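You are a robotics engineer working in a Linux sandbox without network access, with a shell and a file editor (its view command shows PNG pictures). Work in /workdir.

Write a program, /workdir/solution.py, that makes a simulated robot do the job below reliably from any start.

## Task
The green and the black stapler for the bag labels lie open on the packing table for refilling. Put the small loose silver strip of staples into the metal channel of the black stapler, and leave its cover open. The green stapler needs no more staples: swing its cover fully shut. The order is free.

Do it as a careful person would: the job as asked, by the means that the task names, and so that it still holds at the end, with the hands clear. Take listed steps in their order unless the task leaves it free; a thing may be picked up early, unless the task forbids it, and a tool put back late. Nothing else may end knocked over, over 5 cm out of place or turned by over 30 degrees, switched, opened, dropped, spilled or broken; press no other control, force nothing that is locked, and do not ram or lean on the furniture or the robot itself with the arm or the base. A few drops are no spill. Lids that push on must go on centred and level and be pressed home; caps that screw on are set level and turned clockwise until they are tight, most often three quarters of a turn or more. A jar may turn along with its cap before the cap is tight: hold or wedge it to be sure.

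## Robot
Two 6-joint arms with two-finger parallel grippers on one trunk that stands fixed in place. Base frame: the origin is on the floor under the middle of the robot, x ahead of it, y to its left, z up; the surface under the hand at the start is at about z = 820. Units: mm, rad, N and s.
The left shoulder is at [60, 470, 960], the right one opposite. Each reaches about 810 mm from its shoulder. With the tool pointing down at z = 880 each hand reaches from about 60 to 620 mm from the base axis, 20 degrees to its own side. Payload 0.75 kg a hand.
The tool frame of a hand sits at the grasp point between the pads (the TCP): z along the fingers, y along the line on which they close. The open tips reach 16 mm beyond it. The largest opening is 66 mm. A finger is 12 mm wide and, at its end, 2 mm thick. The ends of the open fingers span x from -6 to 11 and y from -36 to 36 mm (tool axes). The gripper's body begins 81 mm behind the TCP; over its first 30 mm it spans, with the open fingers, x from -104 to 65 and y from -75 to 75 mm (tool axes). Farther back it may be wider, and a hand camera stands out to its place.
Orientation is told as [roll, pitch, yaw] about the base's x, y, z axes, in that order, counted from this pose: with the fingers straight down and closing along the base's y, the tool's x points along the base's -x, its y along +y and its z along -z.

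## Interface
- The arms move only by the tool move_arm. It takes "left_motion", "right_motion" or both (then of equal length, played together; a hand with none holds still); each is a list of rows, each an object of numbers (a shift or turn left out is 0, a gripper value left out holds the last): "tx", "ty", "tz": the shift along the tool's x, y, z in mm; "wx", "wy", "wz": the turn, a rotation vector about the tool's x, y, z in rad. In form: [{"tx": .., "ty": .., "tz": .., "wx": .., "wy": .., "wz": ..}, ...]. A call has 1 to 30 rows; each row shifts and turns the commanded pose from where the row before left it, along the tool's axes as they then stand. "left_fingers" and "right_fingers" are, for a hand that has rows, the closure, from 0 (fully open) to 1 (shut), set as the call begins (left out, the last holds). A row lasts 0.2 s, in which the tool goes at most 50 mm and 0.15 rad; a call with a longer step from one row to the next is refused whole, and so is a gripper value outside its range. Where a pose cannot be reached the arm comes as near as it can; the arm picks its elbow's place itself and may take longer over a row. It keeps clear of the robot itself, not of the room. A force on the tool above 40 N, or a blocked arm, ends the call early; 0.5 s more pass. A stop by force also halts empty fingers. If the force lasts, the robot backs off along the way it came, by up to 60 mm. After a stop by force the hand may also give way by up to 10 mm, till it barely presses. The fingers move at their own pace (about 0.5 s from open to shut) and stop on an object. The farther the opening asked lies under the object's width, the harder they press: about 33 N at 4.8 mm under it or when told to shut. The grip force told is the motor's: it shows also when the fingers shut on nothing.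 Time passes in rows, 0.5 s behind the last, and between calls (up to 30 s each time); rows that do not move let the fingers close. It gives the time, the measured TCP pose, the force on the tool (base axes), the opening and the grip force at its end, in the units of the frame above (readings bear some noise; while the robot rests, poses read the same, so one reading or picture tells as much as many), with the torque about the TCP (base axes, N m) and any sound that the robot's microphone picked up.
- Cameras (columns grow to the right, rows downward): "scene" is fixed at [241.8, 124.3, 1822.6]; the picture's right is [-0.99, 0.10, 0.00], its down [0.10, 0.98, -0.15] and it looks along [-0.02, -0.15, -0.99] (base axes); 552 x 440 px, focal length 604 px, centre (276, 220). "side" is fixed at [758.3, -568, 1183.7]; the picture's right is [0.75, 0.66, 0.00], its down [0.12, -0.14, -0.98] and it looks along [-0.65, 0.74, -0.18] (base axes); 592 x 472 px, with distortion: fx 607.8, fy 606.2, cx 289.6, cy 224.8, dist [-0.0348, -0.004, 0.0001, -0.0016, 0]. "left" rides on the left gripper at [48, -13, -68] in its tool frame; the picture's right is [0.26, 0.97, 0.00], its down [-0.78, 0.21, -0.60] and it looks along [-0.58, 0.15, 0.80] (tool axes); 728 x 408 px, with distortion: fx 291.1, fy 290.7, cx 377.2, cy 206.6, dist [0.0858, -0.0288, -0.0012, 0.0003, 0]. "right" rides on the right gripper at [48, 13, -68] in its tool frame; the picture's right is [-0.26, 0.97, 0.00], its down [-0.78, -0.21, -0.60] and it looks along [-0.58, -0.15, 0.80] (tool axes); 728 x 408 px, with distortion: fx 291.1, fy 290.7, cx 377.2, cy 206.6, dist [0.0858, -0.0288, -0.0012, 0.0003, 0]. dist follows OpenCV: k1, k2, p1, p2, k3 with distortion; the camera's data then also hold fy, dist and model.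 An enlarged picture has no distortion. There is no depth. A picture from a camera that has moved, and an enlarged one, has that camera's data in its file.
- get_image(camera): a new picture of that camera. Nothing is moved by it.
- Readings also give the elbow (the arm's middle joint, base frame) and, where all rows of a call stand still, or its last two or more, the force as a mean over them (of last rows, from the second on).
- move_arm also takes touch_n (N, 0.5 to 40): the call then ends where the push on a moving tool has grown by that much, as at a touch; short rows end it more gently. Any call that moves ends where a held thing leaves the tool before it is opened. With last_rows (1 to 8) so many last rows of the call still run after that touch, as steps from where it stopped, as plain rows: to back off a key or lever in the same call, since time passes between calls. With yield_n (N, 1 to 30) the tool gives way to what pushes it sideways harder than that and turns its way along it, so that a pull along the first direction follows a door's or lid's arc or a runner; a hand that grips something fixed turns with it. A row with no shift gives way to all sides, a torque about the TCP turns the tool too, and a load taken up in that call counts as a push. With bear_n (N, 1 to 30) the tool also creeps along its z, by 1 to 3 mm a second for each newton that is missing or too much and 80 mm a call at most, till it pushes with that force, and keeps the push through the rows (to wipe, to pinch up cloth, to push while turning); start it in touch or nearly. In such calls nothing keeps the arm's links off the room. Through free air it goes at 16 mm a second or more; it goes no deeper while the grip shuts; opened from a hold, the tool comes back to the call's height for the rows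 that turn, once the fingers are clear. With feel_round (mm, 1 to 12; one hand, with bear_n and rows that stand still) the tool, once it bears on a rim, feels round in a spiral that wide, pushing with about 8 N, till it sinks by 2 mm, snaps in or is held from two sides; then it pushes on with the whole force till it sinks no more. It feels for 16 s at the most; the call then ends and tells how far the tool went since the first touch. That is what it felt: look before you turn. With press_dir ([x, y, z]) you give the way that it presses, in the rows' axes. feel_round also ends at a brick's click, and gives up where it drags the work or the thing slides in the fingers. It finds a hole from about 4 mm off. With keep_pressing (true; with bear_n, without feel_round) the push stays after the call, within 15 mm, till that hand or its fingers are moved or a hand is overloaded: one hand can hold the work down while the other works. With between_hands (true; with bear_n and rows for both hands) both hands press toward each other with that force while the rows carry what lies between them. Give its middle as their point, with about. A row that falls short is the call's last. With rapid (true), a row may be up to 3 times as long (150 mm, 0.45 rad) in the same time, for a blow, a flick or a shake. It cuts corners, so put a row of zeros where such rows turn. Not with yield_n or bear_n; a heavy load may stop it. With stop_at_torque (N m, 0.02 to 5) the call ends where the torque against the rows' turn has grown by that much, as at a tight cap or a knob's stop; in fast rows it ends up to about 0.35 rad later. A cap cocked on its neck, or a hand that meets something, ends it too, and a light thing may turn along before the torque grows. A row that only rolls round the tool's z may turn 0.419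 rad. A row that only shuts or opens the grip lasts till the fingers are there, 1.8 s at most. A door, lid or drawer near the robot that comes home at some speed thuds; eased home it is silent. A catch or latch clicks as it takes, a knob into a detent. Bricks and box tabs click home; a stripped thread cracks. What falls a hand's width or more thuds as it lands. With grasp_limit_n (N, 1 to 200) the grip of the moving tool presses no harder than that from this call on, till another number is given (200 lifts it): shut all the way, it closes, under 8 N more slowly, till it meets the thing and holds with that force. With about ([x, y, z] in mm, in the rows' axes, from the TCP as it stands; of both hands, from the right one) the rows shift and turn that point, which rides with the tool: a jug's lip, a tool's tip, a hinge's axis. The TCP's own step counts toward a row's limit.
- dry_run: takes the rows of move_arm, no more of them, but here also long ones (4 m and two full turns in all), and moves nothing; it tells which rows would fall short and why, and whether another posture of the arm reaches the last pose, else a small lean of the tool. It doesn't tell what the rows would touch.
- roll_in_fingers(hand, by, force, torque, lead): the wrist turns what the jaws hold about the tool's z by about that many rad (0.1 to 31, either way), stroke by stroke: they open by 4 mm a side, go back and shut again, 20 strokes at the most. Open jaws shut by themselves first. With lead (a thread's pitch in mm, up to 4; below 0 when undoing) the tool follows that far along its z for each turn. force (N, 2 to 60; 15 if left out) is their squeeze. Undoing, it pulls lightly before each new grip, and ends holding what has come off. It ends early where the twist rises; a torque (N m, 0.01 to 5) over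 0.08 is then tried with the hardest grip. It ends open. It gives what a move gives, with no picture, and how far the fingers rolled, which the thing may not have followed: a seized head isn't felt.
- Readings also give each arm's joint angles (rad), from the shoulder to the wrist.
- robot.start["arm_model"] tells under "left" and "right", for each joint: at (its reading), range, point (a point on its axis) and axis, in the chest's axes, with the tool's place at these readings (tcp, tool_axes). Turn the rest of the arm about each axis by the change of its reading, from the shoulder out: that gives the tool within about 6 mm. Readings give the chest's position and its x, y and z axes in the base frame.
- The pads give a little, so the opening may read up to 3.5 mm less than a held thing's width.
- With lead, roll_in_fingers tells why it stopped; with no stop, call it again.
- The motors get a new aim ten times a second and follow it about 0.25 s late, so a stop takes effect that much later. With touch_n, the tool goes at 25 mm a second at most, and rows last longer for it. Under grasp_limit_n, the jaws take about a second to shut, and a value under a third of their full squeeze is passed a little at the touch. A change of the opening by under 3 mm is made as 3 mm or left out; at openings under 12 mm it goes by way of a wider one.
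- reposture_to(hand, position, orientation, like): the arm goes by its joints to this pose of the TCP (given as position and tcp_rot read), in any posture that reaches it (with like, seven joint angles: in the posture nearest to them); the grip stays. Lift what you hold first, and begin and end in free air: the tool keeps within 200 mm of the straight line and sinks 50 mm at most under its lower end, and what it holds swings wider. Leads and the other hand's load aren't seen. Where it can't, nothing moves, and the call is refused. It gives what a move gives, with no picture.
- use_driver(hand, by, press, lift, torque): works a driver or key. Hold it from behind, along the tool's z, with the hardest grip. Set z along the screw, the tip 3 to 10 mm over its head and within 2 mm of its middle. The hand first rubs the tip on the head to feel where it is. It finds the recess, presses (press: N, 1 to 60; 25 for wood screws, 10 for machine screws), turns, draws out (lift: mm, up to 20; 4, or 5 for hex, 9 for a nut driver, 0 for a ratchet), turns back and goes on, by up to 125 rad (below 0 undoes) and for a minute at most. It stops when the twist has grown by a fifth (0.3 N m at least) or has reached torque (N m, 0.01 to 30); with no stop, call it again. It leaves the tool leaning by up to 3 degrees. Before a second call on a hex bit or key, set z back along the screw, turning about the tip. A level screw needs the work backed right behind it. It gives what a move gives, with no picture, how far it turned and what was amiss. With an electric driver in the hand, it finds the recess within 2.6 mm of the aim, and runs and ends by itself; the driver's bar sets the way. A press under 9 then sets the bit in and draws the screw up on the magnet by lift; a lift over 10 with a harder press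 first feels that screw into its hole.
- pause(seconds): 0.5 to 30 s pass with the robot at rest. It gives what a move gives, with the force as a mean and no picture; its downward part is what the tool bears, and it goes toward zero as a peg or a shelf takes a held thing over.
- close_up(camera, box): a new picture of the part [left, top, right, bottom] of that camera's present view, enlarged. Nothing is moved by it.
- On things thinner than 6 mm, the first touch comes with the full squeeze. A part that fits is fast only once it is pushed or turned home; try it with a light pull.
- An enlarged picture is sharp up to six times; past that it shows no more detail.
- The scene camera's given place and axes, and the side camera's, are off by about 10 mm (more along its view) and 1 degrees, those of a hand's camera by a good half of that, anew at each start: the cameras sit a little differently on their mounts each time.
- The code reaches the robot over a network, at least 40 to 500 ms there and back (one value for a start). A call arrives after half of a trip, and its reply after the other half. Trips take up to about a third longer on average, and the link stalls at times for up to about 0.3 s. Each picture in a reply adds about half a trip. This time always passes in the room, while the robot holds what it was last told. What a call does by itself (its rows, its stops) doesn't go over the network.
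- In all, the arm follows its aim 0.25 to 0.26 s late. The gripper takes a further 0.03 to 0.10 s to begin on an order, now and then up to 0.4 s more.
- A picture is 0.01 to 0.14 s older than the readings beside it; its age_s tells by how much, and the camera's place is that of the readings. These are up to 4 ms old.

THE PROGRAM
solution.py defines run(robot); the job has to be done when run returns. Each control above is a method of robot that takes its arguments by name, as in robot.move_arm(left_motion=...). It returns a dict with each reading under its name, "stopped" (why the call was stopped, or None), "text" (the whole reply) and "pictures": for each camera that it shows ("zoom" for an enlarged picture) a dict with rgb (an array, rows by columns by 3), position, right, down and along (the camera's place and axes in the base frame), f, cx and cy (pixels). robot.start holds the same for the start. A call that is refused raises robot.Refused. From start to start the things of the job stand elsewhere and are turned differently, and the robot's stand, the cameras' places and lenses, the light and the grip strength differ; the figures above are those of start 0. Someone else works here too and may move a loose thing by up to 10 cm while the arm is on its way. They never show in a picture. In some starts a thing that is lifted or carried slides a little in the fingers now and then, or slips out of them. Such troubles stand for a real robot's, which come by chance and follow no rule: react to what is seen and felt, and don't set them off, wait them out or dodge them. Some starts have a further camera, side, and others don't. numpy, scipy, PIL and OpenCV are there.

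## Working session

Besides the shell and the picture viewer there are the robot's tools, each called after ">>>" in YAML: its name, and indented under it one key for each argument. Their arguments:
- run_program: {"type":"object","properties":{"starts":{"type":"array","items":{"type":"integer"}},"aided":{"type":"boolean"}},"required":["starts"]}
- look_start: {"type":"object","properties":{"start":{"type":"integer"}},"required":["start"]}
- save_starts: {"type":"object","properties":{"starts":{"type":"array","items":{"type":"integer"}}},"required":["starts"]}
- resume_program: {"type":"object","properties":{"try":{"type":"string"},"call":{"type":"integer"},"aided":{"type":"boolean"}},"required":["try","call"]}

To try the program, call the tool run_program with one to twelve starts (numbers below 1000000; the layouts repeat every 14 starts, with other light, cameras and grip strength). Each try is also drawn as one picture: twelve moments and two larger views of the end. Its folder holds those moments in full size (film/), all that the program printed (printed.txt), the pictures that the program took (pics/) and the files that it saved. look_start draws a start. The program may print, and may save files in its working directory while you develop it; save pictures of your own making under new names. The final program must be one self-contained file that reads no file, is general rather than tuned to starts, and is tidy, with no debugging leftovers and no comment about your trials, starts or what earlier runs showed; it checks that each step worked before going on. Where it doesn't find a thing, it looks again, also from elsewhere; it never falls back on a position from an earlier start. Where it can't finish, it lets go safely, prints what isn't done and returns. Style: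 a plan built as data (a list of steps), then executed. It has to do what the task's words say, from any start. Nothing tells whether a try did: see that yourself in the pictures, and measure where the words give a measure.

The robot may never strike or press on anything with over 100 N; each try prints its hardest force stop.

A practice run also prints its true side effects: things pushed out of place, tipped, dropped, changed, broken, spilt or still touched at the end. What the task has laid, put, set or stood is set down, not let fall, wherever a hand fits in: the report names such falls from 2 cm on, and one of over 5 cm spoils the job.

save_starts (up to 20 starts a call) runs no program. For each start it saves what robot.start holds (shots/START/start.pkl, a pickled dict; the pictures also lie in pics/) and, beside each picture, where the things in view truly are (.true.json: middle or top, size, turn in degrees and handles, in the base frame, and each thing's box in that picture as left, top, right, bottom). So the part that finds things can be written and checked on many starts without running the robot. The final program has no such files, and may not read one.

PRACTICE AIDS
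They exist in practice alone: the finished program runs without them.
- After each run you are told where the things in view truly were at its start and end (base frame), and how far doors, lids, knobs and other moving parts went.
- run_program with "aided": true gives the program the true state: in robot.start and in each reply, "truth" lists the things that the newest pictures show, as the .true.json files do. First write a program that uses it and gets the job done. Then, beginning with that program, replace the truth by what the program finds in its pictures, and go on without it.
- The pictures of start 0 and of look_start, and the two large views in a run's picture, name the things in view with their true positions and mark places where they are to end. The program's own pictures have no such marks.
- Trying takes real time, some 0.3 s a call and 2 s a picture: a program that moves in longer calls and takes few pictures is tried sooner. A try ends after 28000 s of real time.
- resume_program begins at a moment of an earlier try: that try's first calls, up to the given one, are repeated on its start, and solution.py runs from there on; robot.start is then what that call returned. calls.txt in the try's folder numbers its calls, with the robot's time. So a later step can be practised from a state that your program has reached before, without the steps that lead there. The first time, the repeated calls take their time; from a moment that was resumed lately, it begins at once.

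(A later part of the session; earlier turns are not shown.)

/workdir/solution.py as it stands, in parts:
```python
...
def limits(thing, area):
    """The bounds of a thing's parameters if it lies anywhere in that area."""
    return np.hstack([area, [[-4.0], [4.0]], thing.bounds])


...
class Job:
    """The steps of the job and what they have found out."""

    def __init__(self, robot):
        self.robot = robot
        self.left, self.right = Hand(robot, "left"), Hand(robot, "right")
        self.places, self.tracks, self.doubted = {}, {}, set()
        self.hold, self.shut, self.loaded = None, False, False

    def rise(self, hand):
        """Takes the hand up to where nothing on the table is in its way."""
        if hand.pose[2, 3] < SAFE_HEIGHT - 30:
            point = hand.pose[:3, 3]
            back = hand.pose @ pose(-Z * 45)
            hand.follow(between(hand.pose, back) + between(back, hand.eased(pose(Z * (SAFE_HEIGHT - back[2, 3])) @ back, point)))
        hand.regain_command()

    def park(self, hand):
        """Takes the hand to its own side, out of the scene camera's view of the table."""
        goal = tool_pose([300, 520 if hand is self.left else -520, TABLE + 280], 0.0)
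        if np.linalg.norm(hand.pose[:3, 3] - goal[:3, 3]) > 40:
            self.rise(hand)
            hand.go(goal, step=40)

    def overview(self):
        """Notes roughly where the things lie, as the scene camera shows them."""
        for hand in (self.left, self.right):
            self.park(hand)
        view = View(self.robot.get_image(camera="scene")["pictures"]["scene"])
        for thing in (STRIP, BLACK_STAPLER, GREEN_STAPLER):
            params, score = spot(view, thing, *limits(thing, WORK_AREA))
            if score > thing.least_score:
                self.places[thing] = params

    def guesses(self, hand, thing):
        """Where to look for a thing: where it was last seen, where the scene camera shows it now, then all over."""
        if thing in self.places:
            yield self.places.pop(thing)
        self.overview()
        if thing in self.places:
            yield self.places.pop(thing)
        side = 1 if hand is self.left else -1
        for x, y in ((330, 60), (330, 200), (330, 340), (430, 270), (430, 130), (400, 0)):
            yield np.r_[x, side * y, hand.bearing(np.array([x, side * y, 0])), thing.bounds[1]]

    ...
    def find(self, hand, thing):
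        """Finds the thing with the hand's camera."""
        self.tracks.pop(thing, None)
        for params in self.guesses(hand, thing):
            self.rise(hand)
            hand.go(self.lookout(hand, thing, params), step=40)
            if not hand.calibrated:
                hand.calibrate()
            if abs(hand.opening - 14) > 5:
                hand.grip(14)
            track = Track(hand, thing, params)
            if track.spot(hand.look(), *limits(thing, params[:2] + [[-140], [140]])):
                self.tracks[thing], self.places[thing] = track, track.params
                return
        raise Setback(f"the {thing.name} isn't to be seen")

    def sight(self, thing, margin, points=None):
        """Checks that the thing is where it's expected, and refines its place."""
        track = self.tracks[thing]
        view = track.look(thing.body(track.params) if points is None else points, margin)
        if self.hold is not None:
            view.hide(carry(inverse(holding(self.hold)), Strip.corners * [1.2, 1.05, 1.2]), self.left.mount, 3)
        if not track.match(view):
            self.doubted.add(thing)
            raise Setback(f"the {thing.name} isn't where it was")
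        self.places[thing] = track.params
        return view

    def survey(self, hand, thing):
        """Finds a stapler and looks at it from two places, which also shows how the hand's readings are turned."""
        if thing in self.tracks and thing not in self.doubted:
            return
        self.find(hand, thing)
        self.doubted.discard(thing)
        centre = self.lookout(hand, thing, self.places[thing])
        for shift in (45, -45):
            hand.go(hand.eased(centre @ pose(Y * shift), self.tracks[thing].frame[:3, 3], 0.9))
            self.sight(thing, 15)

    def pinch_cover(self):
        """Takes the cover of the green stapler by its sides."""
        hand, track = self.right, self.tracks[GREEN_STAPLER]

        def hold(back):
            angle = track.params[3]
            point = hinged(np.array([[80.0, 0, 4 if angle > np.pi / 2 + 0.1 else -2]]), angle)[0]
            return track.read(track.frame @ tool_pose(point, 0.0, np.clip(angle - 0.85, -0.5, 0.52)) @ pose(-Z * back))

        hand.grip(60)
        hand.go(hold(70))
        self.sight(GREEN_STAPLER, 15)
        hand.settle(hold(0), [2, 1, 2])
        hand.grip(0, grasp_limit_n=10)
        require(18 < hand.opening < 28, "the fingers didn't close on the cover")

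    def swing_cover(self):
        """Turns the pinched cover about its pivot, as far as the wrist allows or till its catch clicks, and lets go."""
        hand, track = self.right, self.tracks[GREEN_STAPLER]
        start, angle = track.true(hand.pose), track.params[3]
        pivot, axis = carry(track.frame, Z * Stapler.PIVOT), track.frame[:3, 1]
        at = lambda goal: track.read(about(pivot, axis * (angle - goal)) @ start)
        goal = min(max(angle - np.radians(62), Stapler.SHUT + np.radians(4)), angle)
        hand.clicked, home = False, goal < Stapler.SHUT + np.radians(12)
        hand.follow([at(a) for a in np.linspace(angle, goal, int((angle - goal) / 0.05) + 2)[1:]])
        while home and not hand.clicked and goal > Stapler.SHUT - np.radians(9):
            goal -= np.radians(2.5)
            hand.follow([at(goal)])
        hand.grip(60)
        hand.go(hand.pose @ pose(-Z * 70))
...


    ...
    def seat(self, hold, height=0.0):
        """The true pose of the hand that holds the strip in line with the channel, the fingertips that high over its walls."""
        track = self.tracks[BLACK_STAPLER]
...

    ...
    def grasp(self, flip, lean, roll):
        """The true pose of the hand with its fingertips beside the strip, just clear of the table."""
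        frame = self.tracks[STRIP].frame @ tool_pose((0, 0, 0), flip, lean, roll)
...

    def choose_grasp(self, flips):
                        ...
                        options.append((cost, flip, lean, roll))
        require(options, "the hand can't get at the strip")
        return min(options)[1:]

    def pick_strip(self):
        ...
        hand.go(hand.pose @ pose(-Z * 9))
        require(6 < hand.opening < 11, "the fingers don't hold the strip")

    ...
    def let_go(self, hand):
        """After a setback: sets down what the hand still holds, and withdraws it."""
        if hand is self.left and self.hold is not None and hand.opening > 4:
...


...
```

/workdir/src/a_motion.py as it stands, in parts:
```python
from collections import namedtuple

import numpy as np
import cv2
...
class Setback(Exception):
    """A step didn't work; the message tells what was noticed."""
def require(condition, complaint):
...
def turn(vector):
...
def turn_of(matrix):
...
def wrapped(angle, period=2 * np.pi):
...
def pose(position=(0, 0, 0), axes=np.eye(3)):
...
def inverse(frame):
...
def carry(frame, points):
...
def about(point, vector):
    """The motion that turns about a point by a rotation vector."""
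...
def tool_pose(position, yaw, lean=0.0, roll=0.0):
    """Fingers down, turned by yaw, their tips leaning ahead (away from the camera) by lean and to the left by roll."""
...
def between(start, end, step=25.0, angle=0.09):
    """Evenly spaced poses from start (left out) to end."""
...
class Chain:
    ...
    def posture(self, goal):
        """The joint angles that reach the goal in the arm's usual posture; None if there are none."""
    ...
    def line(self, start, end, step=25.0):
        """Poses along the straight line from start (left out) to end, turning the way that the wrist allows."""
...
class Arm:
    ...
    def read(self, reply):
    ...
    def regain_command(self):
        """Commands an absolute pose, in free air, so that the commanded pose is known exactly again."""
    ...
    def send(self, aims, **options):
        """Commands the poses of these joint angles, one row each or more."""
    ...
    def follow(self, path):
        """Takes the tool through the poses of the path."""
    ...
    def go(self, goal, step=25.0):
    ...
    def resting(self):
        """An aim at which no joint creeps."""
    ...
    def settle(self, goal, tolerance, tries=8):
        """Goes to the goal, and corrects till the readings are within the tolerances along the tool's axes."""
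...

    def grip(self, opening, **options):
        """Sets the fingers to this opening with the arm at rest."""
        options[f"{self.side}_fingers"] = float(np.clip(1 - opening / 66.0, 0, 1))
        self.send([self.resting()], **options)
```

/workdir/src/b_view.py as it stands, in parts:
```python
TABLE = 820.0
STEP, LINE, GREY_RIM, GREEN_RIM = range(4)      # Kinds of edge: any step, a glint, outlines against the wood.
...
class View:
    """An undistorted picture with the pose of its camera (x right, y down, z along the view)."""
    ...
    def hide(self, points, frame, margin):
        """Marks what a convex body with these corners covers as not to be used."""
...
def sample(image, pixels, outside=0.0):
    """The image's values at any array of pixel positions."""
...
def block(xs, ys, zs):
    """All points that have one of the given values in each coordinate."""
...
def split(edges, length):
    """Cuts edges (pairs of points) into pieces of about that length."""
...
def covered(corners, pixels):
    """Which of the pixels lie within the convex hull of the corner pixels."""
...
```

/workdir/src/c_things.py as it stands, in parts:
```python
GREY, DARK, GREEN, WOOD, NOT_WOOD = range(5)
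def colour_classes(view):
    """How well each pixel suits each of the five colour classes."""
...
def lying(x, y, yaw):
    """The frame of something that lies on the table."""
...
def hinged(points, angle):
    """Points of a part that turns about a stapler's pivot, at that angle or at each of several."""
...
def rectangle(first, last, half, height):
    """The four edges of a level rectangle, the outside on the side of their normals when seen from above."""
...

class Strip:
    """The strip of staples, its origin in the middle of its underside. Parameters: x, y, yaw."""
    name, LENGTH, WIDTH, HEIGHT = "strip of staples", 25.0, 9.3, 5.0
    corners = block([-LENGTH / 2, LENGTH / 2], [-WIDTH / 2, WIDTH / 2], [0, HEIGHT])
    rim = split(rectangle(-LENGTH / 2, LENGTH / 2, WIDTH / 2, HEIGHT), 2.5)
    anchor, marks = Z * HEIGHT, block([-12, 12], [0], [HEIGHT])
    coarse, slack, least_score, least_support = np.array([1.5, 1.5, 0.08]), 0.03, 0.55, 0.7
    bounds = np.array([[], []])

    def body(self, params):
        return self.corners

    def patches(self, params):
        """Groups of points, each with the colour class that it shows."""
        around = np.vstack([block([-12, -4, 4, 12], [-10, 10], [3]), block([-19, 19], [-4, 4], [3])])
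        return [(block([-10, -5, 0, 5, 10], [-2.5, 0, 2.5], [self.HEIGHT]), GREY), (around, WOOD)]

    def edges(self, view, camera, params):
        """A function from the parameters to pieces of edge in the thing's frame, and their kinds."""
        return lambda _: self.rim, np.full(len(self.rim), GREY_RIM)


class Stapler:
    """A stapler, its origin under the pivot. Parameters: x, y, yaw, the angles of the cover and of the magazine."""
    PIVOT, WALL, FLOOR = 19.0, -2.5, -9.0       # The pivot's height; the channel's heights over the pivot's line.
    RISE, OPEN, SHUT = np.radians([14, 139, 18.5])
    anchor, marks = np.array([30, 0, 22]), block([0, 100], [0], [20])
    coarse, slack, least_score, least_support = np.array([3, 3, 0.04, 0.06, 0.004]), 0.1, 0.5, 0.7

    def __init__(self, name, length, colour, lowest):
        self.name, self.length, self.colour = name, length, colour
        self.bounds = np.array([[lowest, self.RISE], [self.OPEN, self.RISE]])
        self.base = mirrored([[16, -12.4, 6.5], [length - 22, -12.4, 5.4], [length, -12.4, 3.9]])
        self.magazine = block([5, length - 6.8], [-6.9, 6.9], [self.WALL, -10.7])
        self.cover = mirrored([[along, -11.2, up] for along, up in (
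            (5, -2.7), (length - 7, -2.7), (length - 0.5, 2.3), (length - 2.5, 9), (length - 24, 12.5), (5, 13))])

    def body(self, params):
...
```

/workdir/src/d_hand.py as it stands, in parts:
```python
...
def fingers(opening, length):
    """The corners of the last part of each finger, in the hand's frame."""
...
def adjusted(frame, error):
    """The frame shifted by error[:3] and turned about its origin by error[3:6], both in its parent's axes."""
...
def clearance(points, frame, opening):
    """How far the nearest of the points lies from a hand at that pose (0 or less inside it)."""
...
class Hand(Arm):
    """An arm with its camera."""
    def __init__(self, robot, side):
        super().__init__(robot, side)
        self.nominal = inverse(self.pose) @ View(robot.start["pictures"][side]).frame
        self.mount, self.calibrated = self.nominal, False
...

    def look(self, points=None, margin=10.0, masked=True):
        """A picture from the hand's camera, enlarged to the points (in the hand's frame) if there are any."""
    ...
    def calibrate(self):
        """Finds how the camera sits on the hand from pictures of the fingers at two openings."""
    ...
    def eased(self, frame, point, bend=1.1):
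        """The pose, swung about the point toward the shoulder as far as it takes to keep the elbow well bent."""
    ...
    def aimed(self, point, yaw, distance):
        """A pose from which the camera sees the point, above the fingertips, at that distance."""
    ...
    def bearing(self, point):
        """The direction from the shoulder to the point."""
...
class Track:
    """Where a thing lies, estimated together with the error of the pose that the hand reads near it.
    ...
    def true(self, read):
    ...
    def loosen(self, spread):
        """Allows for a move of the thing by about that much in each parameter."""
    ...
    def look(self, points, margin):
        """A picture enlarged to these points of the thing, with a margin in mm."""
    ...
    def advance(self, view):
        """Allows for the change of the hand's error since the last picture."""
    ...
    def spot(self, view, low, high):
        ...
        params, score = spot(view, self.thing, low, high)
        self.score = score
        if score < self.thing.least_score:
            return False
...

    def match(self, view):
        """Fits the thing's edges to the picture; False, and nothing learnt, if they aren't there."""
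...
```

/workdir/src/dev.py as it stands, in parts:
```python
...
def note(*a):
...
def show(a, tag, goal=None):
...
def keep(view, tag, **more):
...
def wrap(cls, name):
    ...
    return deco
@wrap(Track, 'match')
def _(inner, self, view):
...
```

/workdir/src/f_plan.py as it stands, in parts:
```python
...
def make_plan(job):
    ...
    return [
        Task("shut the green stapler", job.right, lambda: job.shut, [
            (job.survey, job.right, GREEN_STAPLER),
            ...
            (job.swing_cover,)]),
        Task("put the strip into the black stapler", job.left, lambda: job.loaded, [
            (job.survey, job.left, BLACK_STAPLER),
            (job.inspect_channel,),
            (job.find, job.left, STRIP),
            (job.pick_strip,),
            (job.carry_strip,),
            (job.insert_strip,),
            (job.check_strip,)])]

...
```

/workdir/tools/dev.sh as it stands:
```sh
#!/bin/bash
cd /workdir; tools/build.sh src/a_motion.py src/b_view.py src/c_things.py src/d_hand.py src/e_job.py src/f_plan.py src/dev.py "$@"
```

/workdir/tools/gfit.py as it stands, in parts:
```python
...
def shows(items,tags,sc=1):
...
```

View /workdir/view/m.png

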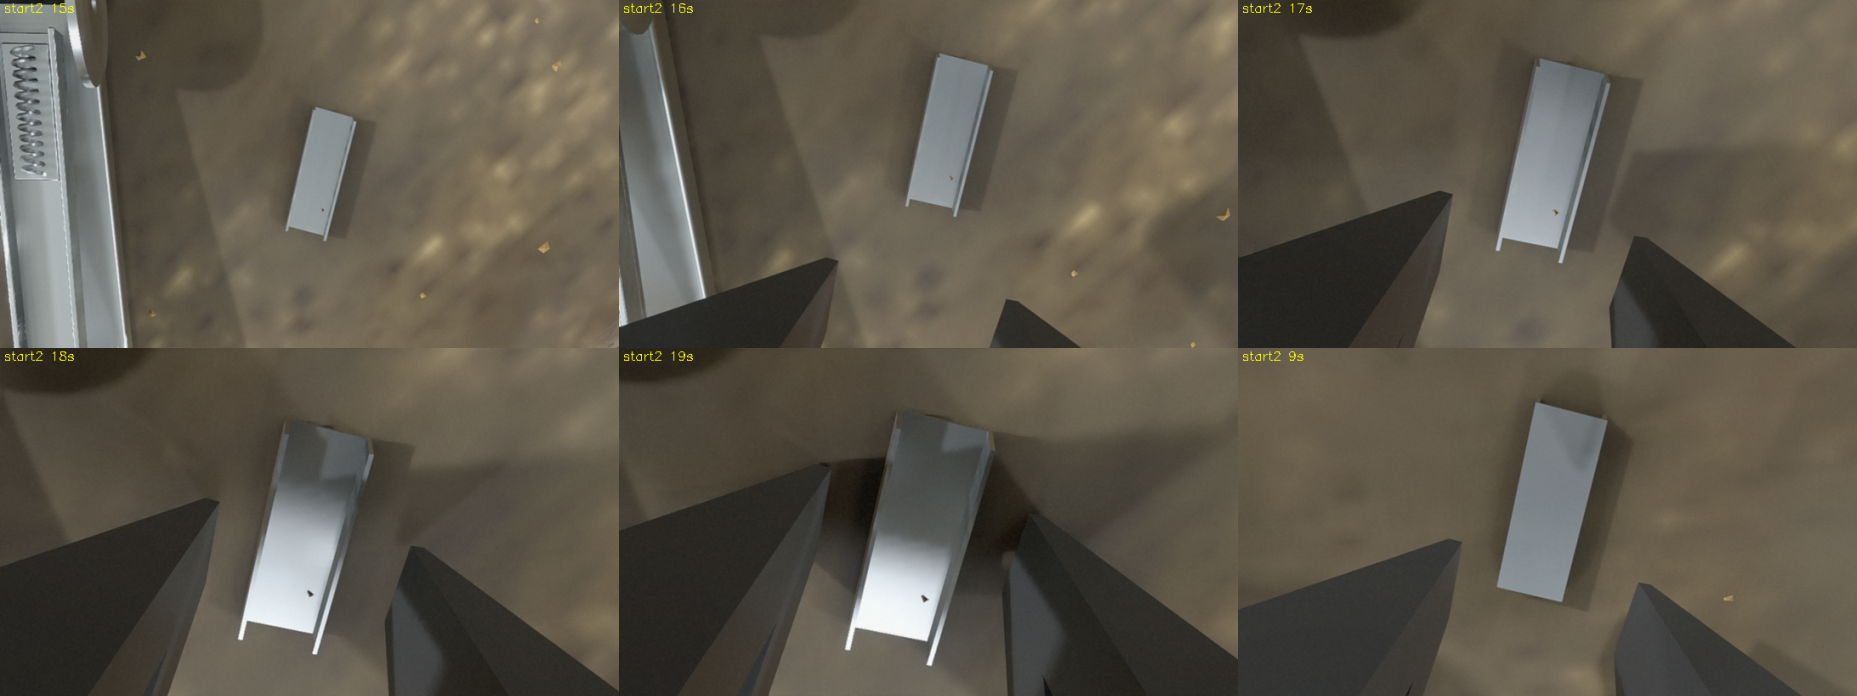

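```bash
cd /workdir && cp -r src old/src_019 && python3 - <<'EOF'
p='src/a_motion.py'; s=open(p).read()
a=s.index("    def grip(")
s=s[:a]+'''    def grip(self, opening, **options):
        """Sets the fingers to this opening with the arm at rest, and waits till they are there or stand still."""
        options[f"{self.side}_fingers"] = float(np.clip(1 - opening / 66.0, 0, 1))
        self.send([self.resting()], **options)
        before = np.inf
        while abs(self.opening - opening) > 2 and abs(self.opening - before) > 0.5:
            before = self.opening
            self.read(self.robot.pause(seconds=0.5))
'''
open(p,'w').write(s)

p='src/c_things.py'; s=open(p).read()
a=s.index("class Strip:"); b=s.index("class Stapler:")
s=s[:a]+'''class Strip:
    """The strip of staples in one of the ways it can lie, its origin on the table under its middle. Parameters: x, y, yaw."""
    name, LENGTH, WIDTH, HEIGHT, WIRE = "strip of staples", 25.0, 9.3, 5.0, 0.5
    coarse, least_score, least_support = np.array([1.5, 1.5, 0.08]), 0.55, 0.7
    bounds = np.array([[], []])

    def __init__(self, way):
        end = self.LENGTH / 2
        self.width, self.height = (self.HEIGHT, self.WIDTH) if way == "sideways" else (self.WIDTH, self.HEIGHT)
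        self.anchor, self.marks = Z * self.height, block([-12, 12], [0], [self.height])
        self.slack = 0.15 if way == "sideways" else 0.03
        top, floor = (rectangle(-end, end, self.width / 2, height) for height in (self.height, self.WIRE))
        floor_ends = split(floor[[1, 3]] * [1, 0.7, 1], 1.5)
        if way == "upright":        # Pieces of its outline, each set with the face against which it doesn't show.
            self.parts = [(split(top, 2.5), None)]
        elif way == "sideways":
            self.parts = [(split(top, 1.5), floor[:, 0]), (floor_ends, top[:, 0])]
        else:
            prongs = [rectangle(first, first + 1.3, self.width / 2 - self.WIRE, self.height)[[0, 2], ::-1] for first in (-end, end - 1.3)]
            self.parts = [(split(top[[0, 2]], 2.5), None), (floor_ends, None), (split(np.vstack(prongs), 0.22), floor[:, 0])]

    def body(self, params=None):
        return block([-self.LENGTH / 2, self.LENGTH / 2], [-self.width / 2, self.width / 2], [0, self.height])

    def patches(self, params):
        """Groups of points, each with the colour class that it shows."""
        around = np.vstack([block([-12, -4, 4, 12], [-10, 10], [3]), block([-19, 19], [-4, 4], [3])])
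        return [(block([-10, -5, 0, 5, 10], np.array([-0.27, 0, 0.27]) * self.width, [self.height]), GREY), (around, WOOD)]

    def edges(self, view, camera, params):
        """A function from the parameters to pieces of edge in the thing's frame, and their kinds."""
        shown = np.vstack([pieces if face is None else pieces[~covered(view.pixels(face, camera), view.pixels(pieces.mean(1), camera))]
                           for pieces, face in self.parts])
        return lambda _: shown, np.full(len(shown), GREY_RIM)


'''+s[b:]
s=s.replace("np.array([3, 3, 0.04, 0.06, 0.004])","np.array([3, 3, 0.04, 0.06, 0.002])")
s+='''

def strip_end(view, frame):
    """For each place along the channel of the stapler at that frame, how clearly the end of a seated strip shows there.

    Seen from the pivot's side, its top is bright against the shade under it, across the whole width."""
    along = np.arange(33, 85, 0.2)
    points = hinged(block(along, np.linspace(-3.2, 3.2, 9), [Stapler.FLOOR + Strip.HEIGHT]), Stapler.RISE)
    pixels = view.pixels(carry(frame, points)).reshape(len(along), -1, 2)
    light = np.where(sample(view.free, pixels) > 0.99, np.log(sample(view.soft, pixels, 8.0).mean(-1)), np.nan)
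    steps = np.nan_to_num(light[6:] - light[:-6])
    return ndimage.maximum_filter1d(steps, 5, axis=0).min(1)
'''
open(p,'w').write(s)

p='src/d_hand.py'; s=open(p).read()
a=s.index("    def match(self, view):")
s=s[:a]+'''    def fit(self, view, thing):
        """The estimate that the picture gives if it shows this thing, and the share of the thing's edges that it shows."""
        camera = self.camera(view, self.belief.mean)
        pieces, kinds = thing.edges(view, camera, self.params)
        if len(kinds) < 8:
            return self.belief, 0.0
        noise = np.hypot(0.4, thing.slack * view.f / np.linalg.norm(camera[:3, 3] - thing.anchor))
        belief, support = match_edges(view, self.belief, lambda x: view.pixels(pieces(x[6:]), self.camera(view, x)), kinds, noise)
        support = support[np.isfinite(support) & (kinds != LINE)]
        return belief, support.sum() / max(len(support), 12)

    def match(self, view, bonuses=None):
        """Fits the thing's edges to the picture; False, and nothing learnt, if they aren't there.

        With bonuses, the models that they name compete for it."""
        self.advance(view)
        bonuses = bonuses or {self.thing: 0.0}
        fits = {thing: self.fit(view, thing) for thing in bonuses}
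        thing = max(fits, key=lambda model: fits[model][1] + bonuses[model])
        belief, support = fits[thing]
        if support < thing.least_support:
            return False
        self.thing, self.belief = thing, belief
        view.frame = self.true(view.hand) @ self.hand.mount
        if np.sqrt(np.diag(belief.cov)[3:6]).max() < 0.025:
            self.hand.error, self.hand.doubt = belief.mean[:6] * [0, 0, 1, 1, 1, 1], 0.03
        return True
'''
s=s.replace("        self.score = score\n","")
open(p,'w').write(s)
EOF
cat > src/e_job.py <<'EOF'


STRIP, SIDEWAYS_STRIP, UPTURNED_STRIP = Strip("upright"), Strip("sideways"), Strip("upturned")
BLACK_STAPLER = Stapler("black stapler", 123.0, DARK, Stapler.OPEN - 0.1)
GREEN_STAPLER = Stapler("green stapler", 104.5, GREEN, Stapler.SHUT)
WORK_AREA = np.array([[170.0, -450.0], [600.0, 480.0]])
SAFE_HEIGHT = TABLE + 160.0
SEAT = 68.0                 # Where along the channel, from the pivot, the middle of the strip goes.
BY_SIDES, BY_ENDS = (0.0, np.pi), (np.pi / 2, -np.pi / 2)       # The hand's yaw against the strip's.
LEANS = np.radians([0, 4, 8, 12, 16])
TUMBLE = np.radians([-38, 47])      # The hand's lean before and after it turns the strip over.


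def limits(thing, area):
    """The bounds of a thing's parameters if it lies anywhere in that area."""
    return np.hstack([area, [[-4.0], [4.0]], thing.bounds])


def holding(hold):
    """The hand's pose over the middle of the strip that it holds: so far ahead, so high, leaning by so much."""
    return tool_pose((hold[0], 0, hold[1]), 0.0, hold[2])


def raised(frame, height):
    return pose(Z * height) @ frame


def backed(frame, distance):
    """The hand's pose drawn back along its fingers."""
    return frame @ pose(-Z * distance)


def channel(first, last):
    """The corners of that stretch of the channel, in the stapler's frame."""
    return hinged(block([first, last], [-7, 7], [Stapler.WALL]), Stapler.RISE)


class Job:
    """The steps of the job and what they have found out."""

    def __init__(self, robot):
        self.robot = robot
        self.left, self.right = Hand(robot, "left"), Hand(robot, "right")
        self.places, self.tracks, self.surveyed = {}, {}, set()
        self.scene = self.hold = self.source = self.clearing = None
        self.shut = self.loaded = False

    # Finding things

    def rise(self, hand):
        """Takes the hand up to where nothing on the table is in its way."""
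        if hand.pose[2, 3] < SAFE_HEIGHT - 30:
            back = backed(hand.pose, 45)
            above = hand.eased(raised(back, SAFE_HEIGHT - back[2, 3]), hand.pose[:3, 3])
            hand.follow(between(hand.pose, back) + between(back, above))
        hand.regain_command()

    def park(self, hand):
        """Takes the hand to its own side, out of the scene camera's view of the table."""
        goal = tool_pose([300, 520 if hand is self.left else -520, TABLE + 280], 0.0)
        if np.linalg.norm(hand.pose[:3, 3] - goal[:3, 3]) > 40:
            self.rise(hand)
            hand.go(goal, step=40)

    def overview(self):
        """Notes roughly where the things lie, as the scene camera shows them."""
        for hand in (self.left, self.right):
            self.park(hand)
        self.scene = View(self.robot.get_image(camera="scene")["pictures"]["scene"])
        for thing in (STRIP, BLACK_STAPLER, GREEN_STAPLER):
            params, score = spot(self.scene, thing, *limits(thing, WORK_AREA))
            if score > thing.least_score:
                self.places[thing] = params

    def guesses(self, hand, thing):
        """Where to look for a thing: where it was last seen, where the scene camera shows it now, then all over."""
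        for anew in (False, False, True, False):
            if anew:
                self.overview()
            if thing in self.places:
                yield self.places.pop(thing)
        side = 1 if hand is self.left else -1
        for x, y in ((330, 60), (330, 200), (330, 340), (430, 270), (430, 130), (400, 0)):
            yield np.r_[x, side * y, hand.bearing(np.array([x, side * y, 0])), thing.bounds[1]]

    def lookout(self, hand, thing, params):
        """A pose from which the hand's camera sees the thing well: a stapler from the side, against the table."""
        point = carry(lying(*params[:3]), thing.anchor)
        yaw = hand.bearing(point)
        if isinstance(thing, Stapler):
            yaw = min(params[2] + np.array([1.7, -1.7]), key=lambda angle: abs(wrapped(angle - yaw / 3)))
        return hand.aimed(point, yaw, 270)

    def sightings(self, hand, thing, *other_models):
        """Searches with the hand's camera, and gives a track wherever the thing seems to be."""
        for params in self.guesses(hand, thing):
            self.rise(hand)
            hand.go(self.lookout(hand, thing, params), step=40)
            if not hand.calibrated:
                hand.calibrate()
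            if abs(hand.opening - 14) > 6:
                hand.grip(14)
            view = hand.look()
            for model in (thing, *other_models):
                track = Track(hand, model, params)
                if track.spot(view, *limits(model, params[:2] + [[-140], [140]])):
                    self.tracks[thing], self.places[thing] = track, track.params
                    yield track
                    break
        raise Setback(f"the {thing.name} isn't to be seen")

    def sight(self, thing, margin, points=None):
        """Checks that the thing is where it's expected, and refines its place."""
        track = self.tracks[thing]
        view = track.look(track.thing.body(track.params) if points is None else points, margin)
        if self.hold is not None:
            view.hide(carry(inverse(holding(self.hold)), STRIP.body() * [1.2, 1.05, 1.2]), self.left.mount, 3)
        if not track.match(view):
            self.surveyed.discard(thing)
            raise Setback(f"the {thing.name} isn't where it was")
        self.places[thing] = track.params
        return view

    def survey(self, hand, thing):
        """Finds a stapler and looks at it from two places, which also shows how the hand's readings are turned."""
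        if thing not in self.surveyed:
            track = next(self.sightings(hand, thing))
            centre = self.lookout(hand, thing, track.params)
            for shift in (45, -45):
                hand.go(hand.eased(centre @ pose(Y * shift), track.frame[:3, 3], 0.9))
                self.sight(thing, 15)
            self.surveyed.add(thing)

    # The green stapler

    def pinch_cover(self):
        """Takes the cover of the green stapler by its sides."""
        hand, track = self.right, self.tracks[GREEN_STAPLER]

        def hold(back):
            angle = track.params[3]
            point = hinged(np.array([[80.0, 0, 4 if angle > np.pi / 2 + 0.1 else -2]]), angle)[0]
            return track.read(backed(track.frame @ tool_pose(point, 0.0, np.clip(angle - 0.85, -0.5, 0.52)), back))

        self.surveyed.discard(GREEN_STAPLER)
        hand.grip(55)
        hand.go(hold(70))
        self.sight(GREEN_STAPLER, 15)
        hand.settle(hold(0), [2, 1, 2])
        hand.grip(0, grasp_limit_n=10)
        require(18 < hand.opening < 28, "the fingers didn't close on the cover")

    def swing_cover(self):
        """Turns the pinched cover about its pivot, as far as the wrist allows or till its catch clicks, and lets go."""
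        hand, track = self.right, self.tracks[GREEN_STAPLER]
        start, angle = track.true(hand.pose), track.params[3]
        pivot, axis = carry(track.frame, Z * Stapler.PIVOT), track.frame[:3, 1]
        at = lambda goal: track.read(about(pivot, axis * (angle - goal)) @ start)
        goal = min(max(angle - np.radians(62), Stapler.SHUT + np.radians(4)), angle)
        hand.clicked, home = False, goal < Stapler.SHUT + np.radians(12)
        hand.follow([at(a) for a in np.linspace(angle, goal, int((angle - goal) / 0.05) + 2)[1:]])
        while home and not hand.clicked and goal > Stapler.SHUT - np.radians(9):
            goal -= np.radians(2.5)
            hand.follow([at(goal)])
        hand.grip(55)
        hand.go(backed(hand.pose, 70))
        track.belief.mean[9] = max(goal, Stapler.SHUT)
        track.loosen([5, 5, 0.05, 0.08, 0])
        self.places[GREEN_STAPLER] = track.params
        hand.go(track.read(self.lookout(hand, GREEN_STAPLER, track.params)))
        self.sight(GREEN_STAPLER, 20)
        self.shut = hand.clicked and track.params[3] < Stapler.SHUT + np.radians(5)

    # The black stapler's channel

    def seat(self, hold, height=0.0):
        """The true pose of the hand that holds the strip in line with the channel, the fingertips that high over its walls."""
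        magazine = self.tracks[BLACK_STAPLER].frame @ pose(Z * Stapler.PIVOT, turn(-Y * Stapler.RISE))
        return magazine @ holding((SEAT + hold[0], Stapler.WALL + height + 5 * abs(np.sin(hold[2])), hold[2]))

    def room(self, frame, opening):
        """How far the left hand, at that true pose, is from the black stapler."""
        track = self.tracks[BLACK_STAPLER]
        return clearance(carry(track.frame, BLACK_STAPLER.body(track.params)), frame, opening)

    def inspect_channel(self):
        """Looks into the channel from two places; a strip's end that both show at the same place is that of a seated one."""
        hand, track = self.left, self.tracks[BLACK_STAPLER]
        lean = next((lean for lean in LEANS if hand.chain.ease(track.read(self.seat((0, 0, lean)))) > 1.0), LEANS[-1])
        stops, ends = [(-28, 35, 10), (0, 18, 8)], []
        if np.linalg.norm(hand.pose[:3, 3] - self.seat((0, 0, lean))[:3, 3]) > 60:
            stops.insert(0, (0, 90, 20))
        hand.grip(45)
        for ahead, height, margin in stops:
            goal = self.seat((ahead, 0, lean), height)
            hand.go(hand.eased(track.read(goal), goal[:3, 3] - Z * height, 0.9))
            view = self.sight(BLACK_STAPLER, margin, channel(5, 116))
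            ends.append(strip_end(view, track.frame))
        self.loaded = np.minimum(*ends[-2:]).max() > 0.15

    # The strip

    def grasp(self, yaw, lean, roll):
        """The true pose of the hand with its fingertips beside the strip, just clear of the table."""
        track = self.tracks[STRIP]
        height = max(1.5, 0.9 + 5 * abs(np.sin(lean))) + self.span(yaw) / 2 * abs(np.sin(roll))
        return track.frame @ tool_pose(Z * (height + (track.thing.height - Strip.HEIGHT) / 2), yaw, lean, roll)

    def span(self, yaw):
        """The strip's size between the fingers of a hand at that yaw."""
        return Strip.LENGTH if yaw in BY_ENDS else self.tracks[STRIP].thing.width

    def choose_grasp(self, yaws, backs=(0, 25, 50)):
        """The yaw, lean and roll that keep the hand clear of the stapler and the elbow bent, here and at the channel."""
        chain, options = self.left.chain, []
        for lean in (*LEANS, -LEANS[1]):
            there = chain.ease(self.tracks[BLACK_STAPLER].read(self.seat((0, 0, lean))))
            for yaw, roll in product(yaws, np.radians([0, 3, -3, 6, -6, 9, -9])):
                frame = self.grasp(yaw, lean, roll)
                angles = chain.posture(self.tracks[STRIP].read(frame))
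                room = min(self.room(backed(frame, back), self.span(yaw) + 9) for back in backs)
                if angles is not None and room > 2:
                    cost = (15 * max(0.95 - angles[2], 0) + 15 * max(0.95 - there, 0) + max(20 - room, 0) / 6
                            + 3 * abs(lean) + 10 * abs(roll) + 0.1 * angles[5] ** 2 + 0.2 * abs(angles[5] - self.left.angles[5]))
                    options.append((cost, yaw, lean, roll))
        return min(options)[1:] if options else None

    def hover(self, way):
        """Brings the hand some way over that grasp; it travels and turns higher up."""
        hand, track = self.left, self.tracks[STRIP]
        goal = hand.eased(track.read(backed(self.grasp(*way), 55)), track.frame[:3, 3], 0.8)
        step = inverse(hand.pose) @ goal
        if np.linalg.norm(step[:3, 3]) > 40 or np.linalg.norm(turn_of(step)) > 0.35:
            self.rise(hand)
            hand.go(hand.eased(raised(goal, 85), track.frame[:3, 3]))
        hand.settle(goal, [4, 4, 4])

    def find_strip(self):
        """Finds the strip, and tells from close by which way up it lies."""
        for track in self.sightings(self.left, STRIP, SIDEWAYS_STRIP):
            way = self.choose_grasp(BY_SIDES) or self.choose_grasp(BY_SIDES, backs=(50,))
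            if way:
                self.hover(way)
                if track.match(track.look(track.thing.body(), 14), {STRIP: 0.0, SIDEWAYS_STRIP: 0.0, UPTURNED_STRIP: 0.12}):
                    return

    def take_strip(self, way):
        """Closes in on the strip, looking all the way, and lifts it a little."""
        hand, track = self.left, self.tracks[STRIP]
        require(way, "the hand can't get at the strip")
        hand.grip(self.span(way[0]) + 9)
        self.hover(way)
        self.sight(STRIP, 18)
        for back, tolerance in ((22, [3, 3, 2]), (8, [2, 1, 1.5]), (0, [1.5, 0.8, 0.6])):
            hand.settle(track.read(backed(self.grasp(*way), back)), tolerance)
            self.sight(STRIP, 5 + back / 4)
        hand.settle(track.read(self.grasp(*way)), [2, 1, 0.7])
        hand.grip(0, grasp_limit_n=15)
        self.source = track.frame @ pose(axes=turn(Z * way[0]))
        held = inverse(self.source) @ track.true(hand.pose)
        self.hold = np.array([held[0, 3], held[2, 3], np.arcsin(held[0, 2])])
        hand.go(raised(hand.pose, 9))
        require(abs(hand.opening + 1 - self.span(way[0])) < 2.5, "the fingers don't hold the strip")

    def release(self):
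        self.left.grip(self.left.opening + 12)
        self.hold = None

    def route(self, goal):
        """A path for the left hand to above a true pose, around the black stapler's cover and low over the table."""
        hand, track = self.left, self.tracks[BLACK_STAPLER]
        seat = self.seat(self.hold, 10)[:3, 3]
        start, end = (raised(frame, seat[2] - frame[2, 3]) for frame in (track.true(hand.pose), goal))
        detours = [[(SEAT, 50)], [(20, 90)], [(-30, 130)], [(-90, 140), (40, 70)], [(-210, 130), (-40, 130), (SEAT, 50)]]
        options = []
        for detour, side in [([], 1), *product(detours, (1, -1))]:
            points = [carry(track.frame, [along, side * apart, seat[2] - TABLE]) for along, apart in detour]
            points.sort(key=lambda point: np.linalg.norm(point - start[:3, 3]) - np.linalg.norm(point - end[:3, 3]))
            for late in range(len(points) + 1):
                stops = [start, *(pose(point, (start if k < late else end)[:3, :3]) for k, point in enumerate(points)), end]
                path = [start] + [frame for a, b in zip(stops, stops[1:]) for frame in hand.chain.line(a, b, 15)]
                rooms = np.array([self.room(frame, hand.opening) for frame in path])
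                excused = np.array([max(0, 80 - np.linalg.norm(frame[:3, 3] - seat)) / 4 for frame in path])
                ease = min(hand.chain.ease(track.read(frame)) for frame in path[::3])
                cost = max(30 - (rooms + excused).min(), 0) + 40 * max(0.9 - ease, 0) + 0.05 * len(path)
                options.append((cost, len(options), path, rooms))
        path, rooms = min(options)[2:]
        return [track.read(raised(frame, -np.clip(room - 25, 0, seat[2] - TABLE - 12))) for frame, room in zip(path, rooms)]

    def set_down(self, place):
        """Puts the held strip on the table, with the hand turned like that frame."""
        hand, goal = self.left, place @ holding(self.hold)
        hand.follow(self.route(goal))
        hand.settle(self.tracks[STRIP].read(raised(goal, 1)), [5, 5, 1])
        self.release()
        self.places[STRIP] = np.r_[place[:2, 3], turn_of(place)[2]]

    def find_clearing(self):
        """A frame on bare table near the robot at which the hand, turned like it, can lean both ways to tumble the strip."""
        wood, options = colour_classes(self.scene)[..., WOOD], []
        for x, y, yaw in product((300, 330, 360), range(200, 441, 40), BY_ENDS):
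            place = lying(x, y, yaw)
            frames = [place @ holding((0, 5, lean)) for lean in (*TUMBLE, 0)]
            bare = sample(wood, self.scene.pixels(carry(place, block(range(-50, 51, 10), range(-50, 51, 10), [0])))).mean()
            ease = min(self.left.chain.ease(frame) for frame in frames)
            room = min(self.room(frame, 40) for frame in frames)
            options.append((min(ease, 1.2) + min(room, 80) / 100 + 5 * bare - x / 1000, len(options), place))
        return max(options)[2]

    def tumble_strip(self, yaw):
        """Takes the strip by its ends and turns it onto its next side."""
        hand, track = self.left, self.tracks[STRIP]
        self.take_strip((yaw, TUMBLE[0], 0.0))
        start, middle = track.true(hand.pose), carry(track.frame, Z * (9 + track.thing.height / 2))
        path = [about(middle, -self.source[:3, 1] * angle) @ start for angle in np.linspace(0, np.ptp(TUMBLE), 16)[1:]]
        hand.follow([track.read(frame) for frame in path])
        hand.settle(track.read(raised(path[-1], -9 + 1.7 + (track.thing.width - track.thing.height) / 2)), [1, 4, 1])
        self.release()

    def right_strip(self):
        """Sees to it that the strip stands on its legs, with room for the fingers at its sides."""
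        for _ in range(7):
            track = self.tracks[STRIP]
            if track.thing is STRIP and self.choose_grasp(BY_SIDES):
                return
            if self.clearing is None:
                self.clearing = self.find_clearing()
            offset = inverse(track.frame) @ self.clearing
            yaw = min(BY_ENDS, key=lambda angle: abs(wrapped(angle - turn_of(offset)[2])))
            if np.linalg.norm(offset[:3, 3]) < 30 and abs(wrapped(yaw - turn_of(offset)[2])) < 0.3:
                self.tumble_strip(yaw)
            else:
                way = self.choose_grasp(BY_SIDES) or self.choose_grasp(BY_ENDS)
                self.take_strip(way)
                self.set_down(self.clearing if way[0] in BY_ENDS else lying(*self.clearing[:2, 3], 0.0))
            self.find_strip()
        raise Setback("the strip doesn't come to stand on its legs")

    def pick_strip(self):
        self.take_strip(self.choose_grasp(BY_SIDES))

    def carry_strip(self):
        self.left.follow(self.route(self.seat(self.hold, 10)))
        self.sight(BLACK_STAPLER, 8, channel(5, 116))

    def insert_strip(self):
        """Lowers the strip till the fingertips nearly touch the channel's walls, and lets it go."""
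        hand, track = self.left, self.tracks[BLACK_STAPLER]
        for height, tolerance in ((4.0, [4, 0.5, 1.0]), (0.9, [5, 0.3, 0.6])):
            hand.settle(track.read(self.seat(self.hold, height)), tolerance)
            self.sight(BLACK_STAPLER, 4, channel(25, SEAT + 10))
        hand.settle(track.read(self.seat(self.hold, 0.9)), [5, 0.35, 0.7])
        require(hand.opening > 5, "the fingers don't hold the strip")
        self.release()
        track.loosen([2, 2, 0.02, 0, 0])
        hand.go(backed(hand.pose, 20))

    def let_go(self, hand):
        """After a setback: sets down what the hand still holds, and withdraws it."""
        if hand is self.left and self.hold is not None:
            if hand.opening > 2:
                hand.go(raised(hand.pose, 10))
                hand.regain_command()
                self.set_down(self.source)
            else:
                self.hold, self.places[STRIP] = None, np.r_[hand.pose[:2, 3], 0]
        elif hand is self.right:
            hand.grip(55)
        self.rise(hand)
EOF
python3 - <<'EOF'
p='/workdir/src/f_plan.py'; s=open(p).read()
s=s.replace("""            (job.find, job.left, STRIP),
""","""            (job.find_strip,),
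            (job.right_strip,),
""").replace("(job.check_strip,)","(job.inspect_channel,)")
open(p,'w').write(s)
p='/workdir/src/a_motion.py'; s=open(p).read()
s=s.replace("from collections import namedtuple\n","from collections import namedtuple\nfrom itertools import product\n",1)
open(p,'w').write(s)

p='/workdir/src/dev.py'; s=open(p).read()
a=s.index("@wrap(Track, 'match')")
s=s[:a]+'''WAY = {STRIP: 's', SIDEWAYS_STRIP: 'w', UPTURNED_STRIP: 'u', BLACK_STAPLER: 'b', GREEN_STAPLER: 'g'}
_match_edges = match_edges; LAST = {}
def match_edges(view, belief, place, kinds, noise):
    b, s = _match_edges(view, belief, place, kinds, noise); LAST['e'] = (place(b.mean), s, kinds); return b, s
@wrap(Track, 'fit')
def _(inner, self, view, thing):
    LAST['e'] = (np.zeros((0, 2, 2)), np.zeros(0), np.zeros(0))
    b, s = inner(self, view, thing); self.fits[thing] = (s, LAST['e']); return b, s
@wrap(Track, 'match')
def _(inner, self, view, bonuses=None):
    prior, seen = self.belief, self.seen_from; self.fits = {}
    ok = inner(self, view, bonuses); h = self.hand; last = self.fits[self.thing][1]
    tag = keep(view, WAY[self.thing], ends=last[0], support=last[1], kinds=last[2], prior=(prior.mean.copy(), prior.cov), seen=seen,
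               post=(self.belief.mean.copy(), self.belief.cov), mount=h.mount, opening=h.opening, thing=self.thing.name, ok=ok, angles=h.angles)
    rel = inverse(self.frame) @ self.true(view.hand)
    before = inverse(lying(*prior.mean[6:9])) @ adjusted(view.hand, prior.mean)
    sup = '/'.join(f'{s:.2f}' for s, _ in self.fits.values())
    note(f"  {tag} {'ok' if ok else 'FAIL'} {sup} z{view.f/291:.1f} tip={rel[:3,3]} d={rel[:3,3]-before[:3,3]} e={self.belief.mean[2]:.1f} {np.degrees(self.belief.mean[3:6])} p={self.params[:2].round()} {np.degrees(self.params[2:])}")
    return ok
_spot = spot
def spot(view, thing, low, high):
    p, s = _spot(view, thing, low, high)
    note(f"  spot {WAY[thing]} {s:.2f} {p[:2].round()}", keep(view, 'x') if s < thing.least_score else ''); return p, s
_strip_end = strip_end
def strip_end(view, frame):
    r = _strip_end(view, frame); note(f'  end {r.max():.2f} at {33.6 + 0.2 * r.argmax():.1f}'); return r
@wrap(Hand, 'calibrate')
def _(inner, self):
    inner(self); note('  calibrate', self.calibrated, self.mount[:3, 3] - self.nominal[:3, 3])
@wrap(Arm, 'send')
def _(inner, self, *a, **k):
    try: inner(self, *a, **k)
    except Setback:
        show(self, '    STOP'); raise
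    F = np.linalg.norm(self.reply[self.side + '_contact_force'])
    if F > 30 or 'heard' in self.reply['text']: show(self, '    !')
def held_pic(J, tag):
    hand = J.left
    note('  ', keep(hand.look(carry(inverse(holding(J.hold)), STRIP.body()), 12), tag, mount=hand.mount, hold=J.hold, opening=hand.opening), J.hold * [1, 1, 57.3], hand.opening)
@wrap(Job, 'take_strip')
def _(inner, self, way):
    note('  way', way and np.degrees(way)); inner(self, way); held_pic(self, 'held')
@wrap(Job, 'release')
def _(inner, self):
    hand = self.left; held_pic(self, 'last')
    rel = lambda: (inverse(self.seat(self.hold if self.hold is not None else hold)) @ self.tracks[BLACK_STAPLER].true(hand.pose))
    hold = self.hold; a = rel(); inner(self); b = rel()
    if np.linalg.norm(a[:3, 3]) < 15: note('  release', a[:3, 3].round(2).tolist(), np.degrees(turn_of(a)), b[:3, 3].round(2).tolist())
for _name in ('survey', 'pinch_cover', 'swing_cover', 'inspect_channel', 'find_strip', 'pick_strip', 'carry_strip', 'insert_strip', 'let_go', 'overview', 'tumble_strip', 'set_down'):
    def _make(name, inner):
        def f(self, *a):
            note('>', name, self.left.reply['clock'], self.right.reply['clock'])
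            try: return inner(self, *a)
            except Setback as e: note('SETBACK', name, e); raise
        f.__name__ = name; return f
    setattr(Job, _name, _make(_name, getattr(Job, _name)))
'''
open(p,'w').write(s)
EOF
tools/dev.sh
```

```text
(no output)
```

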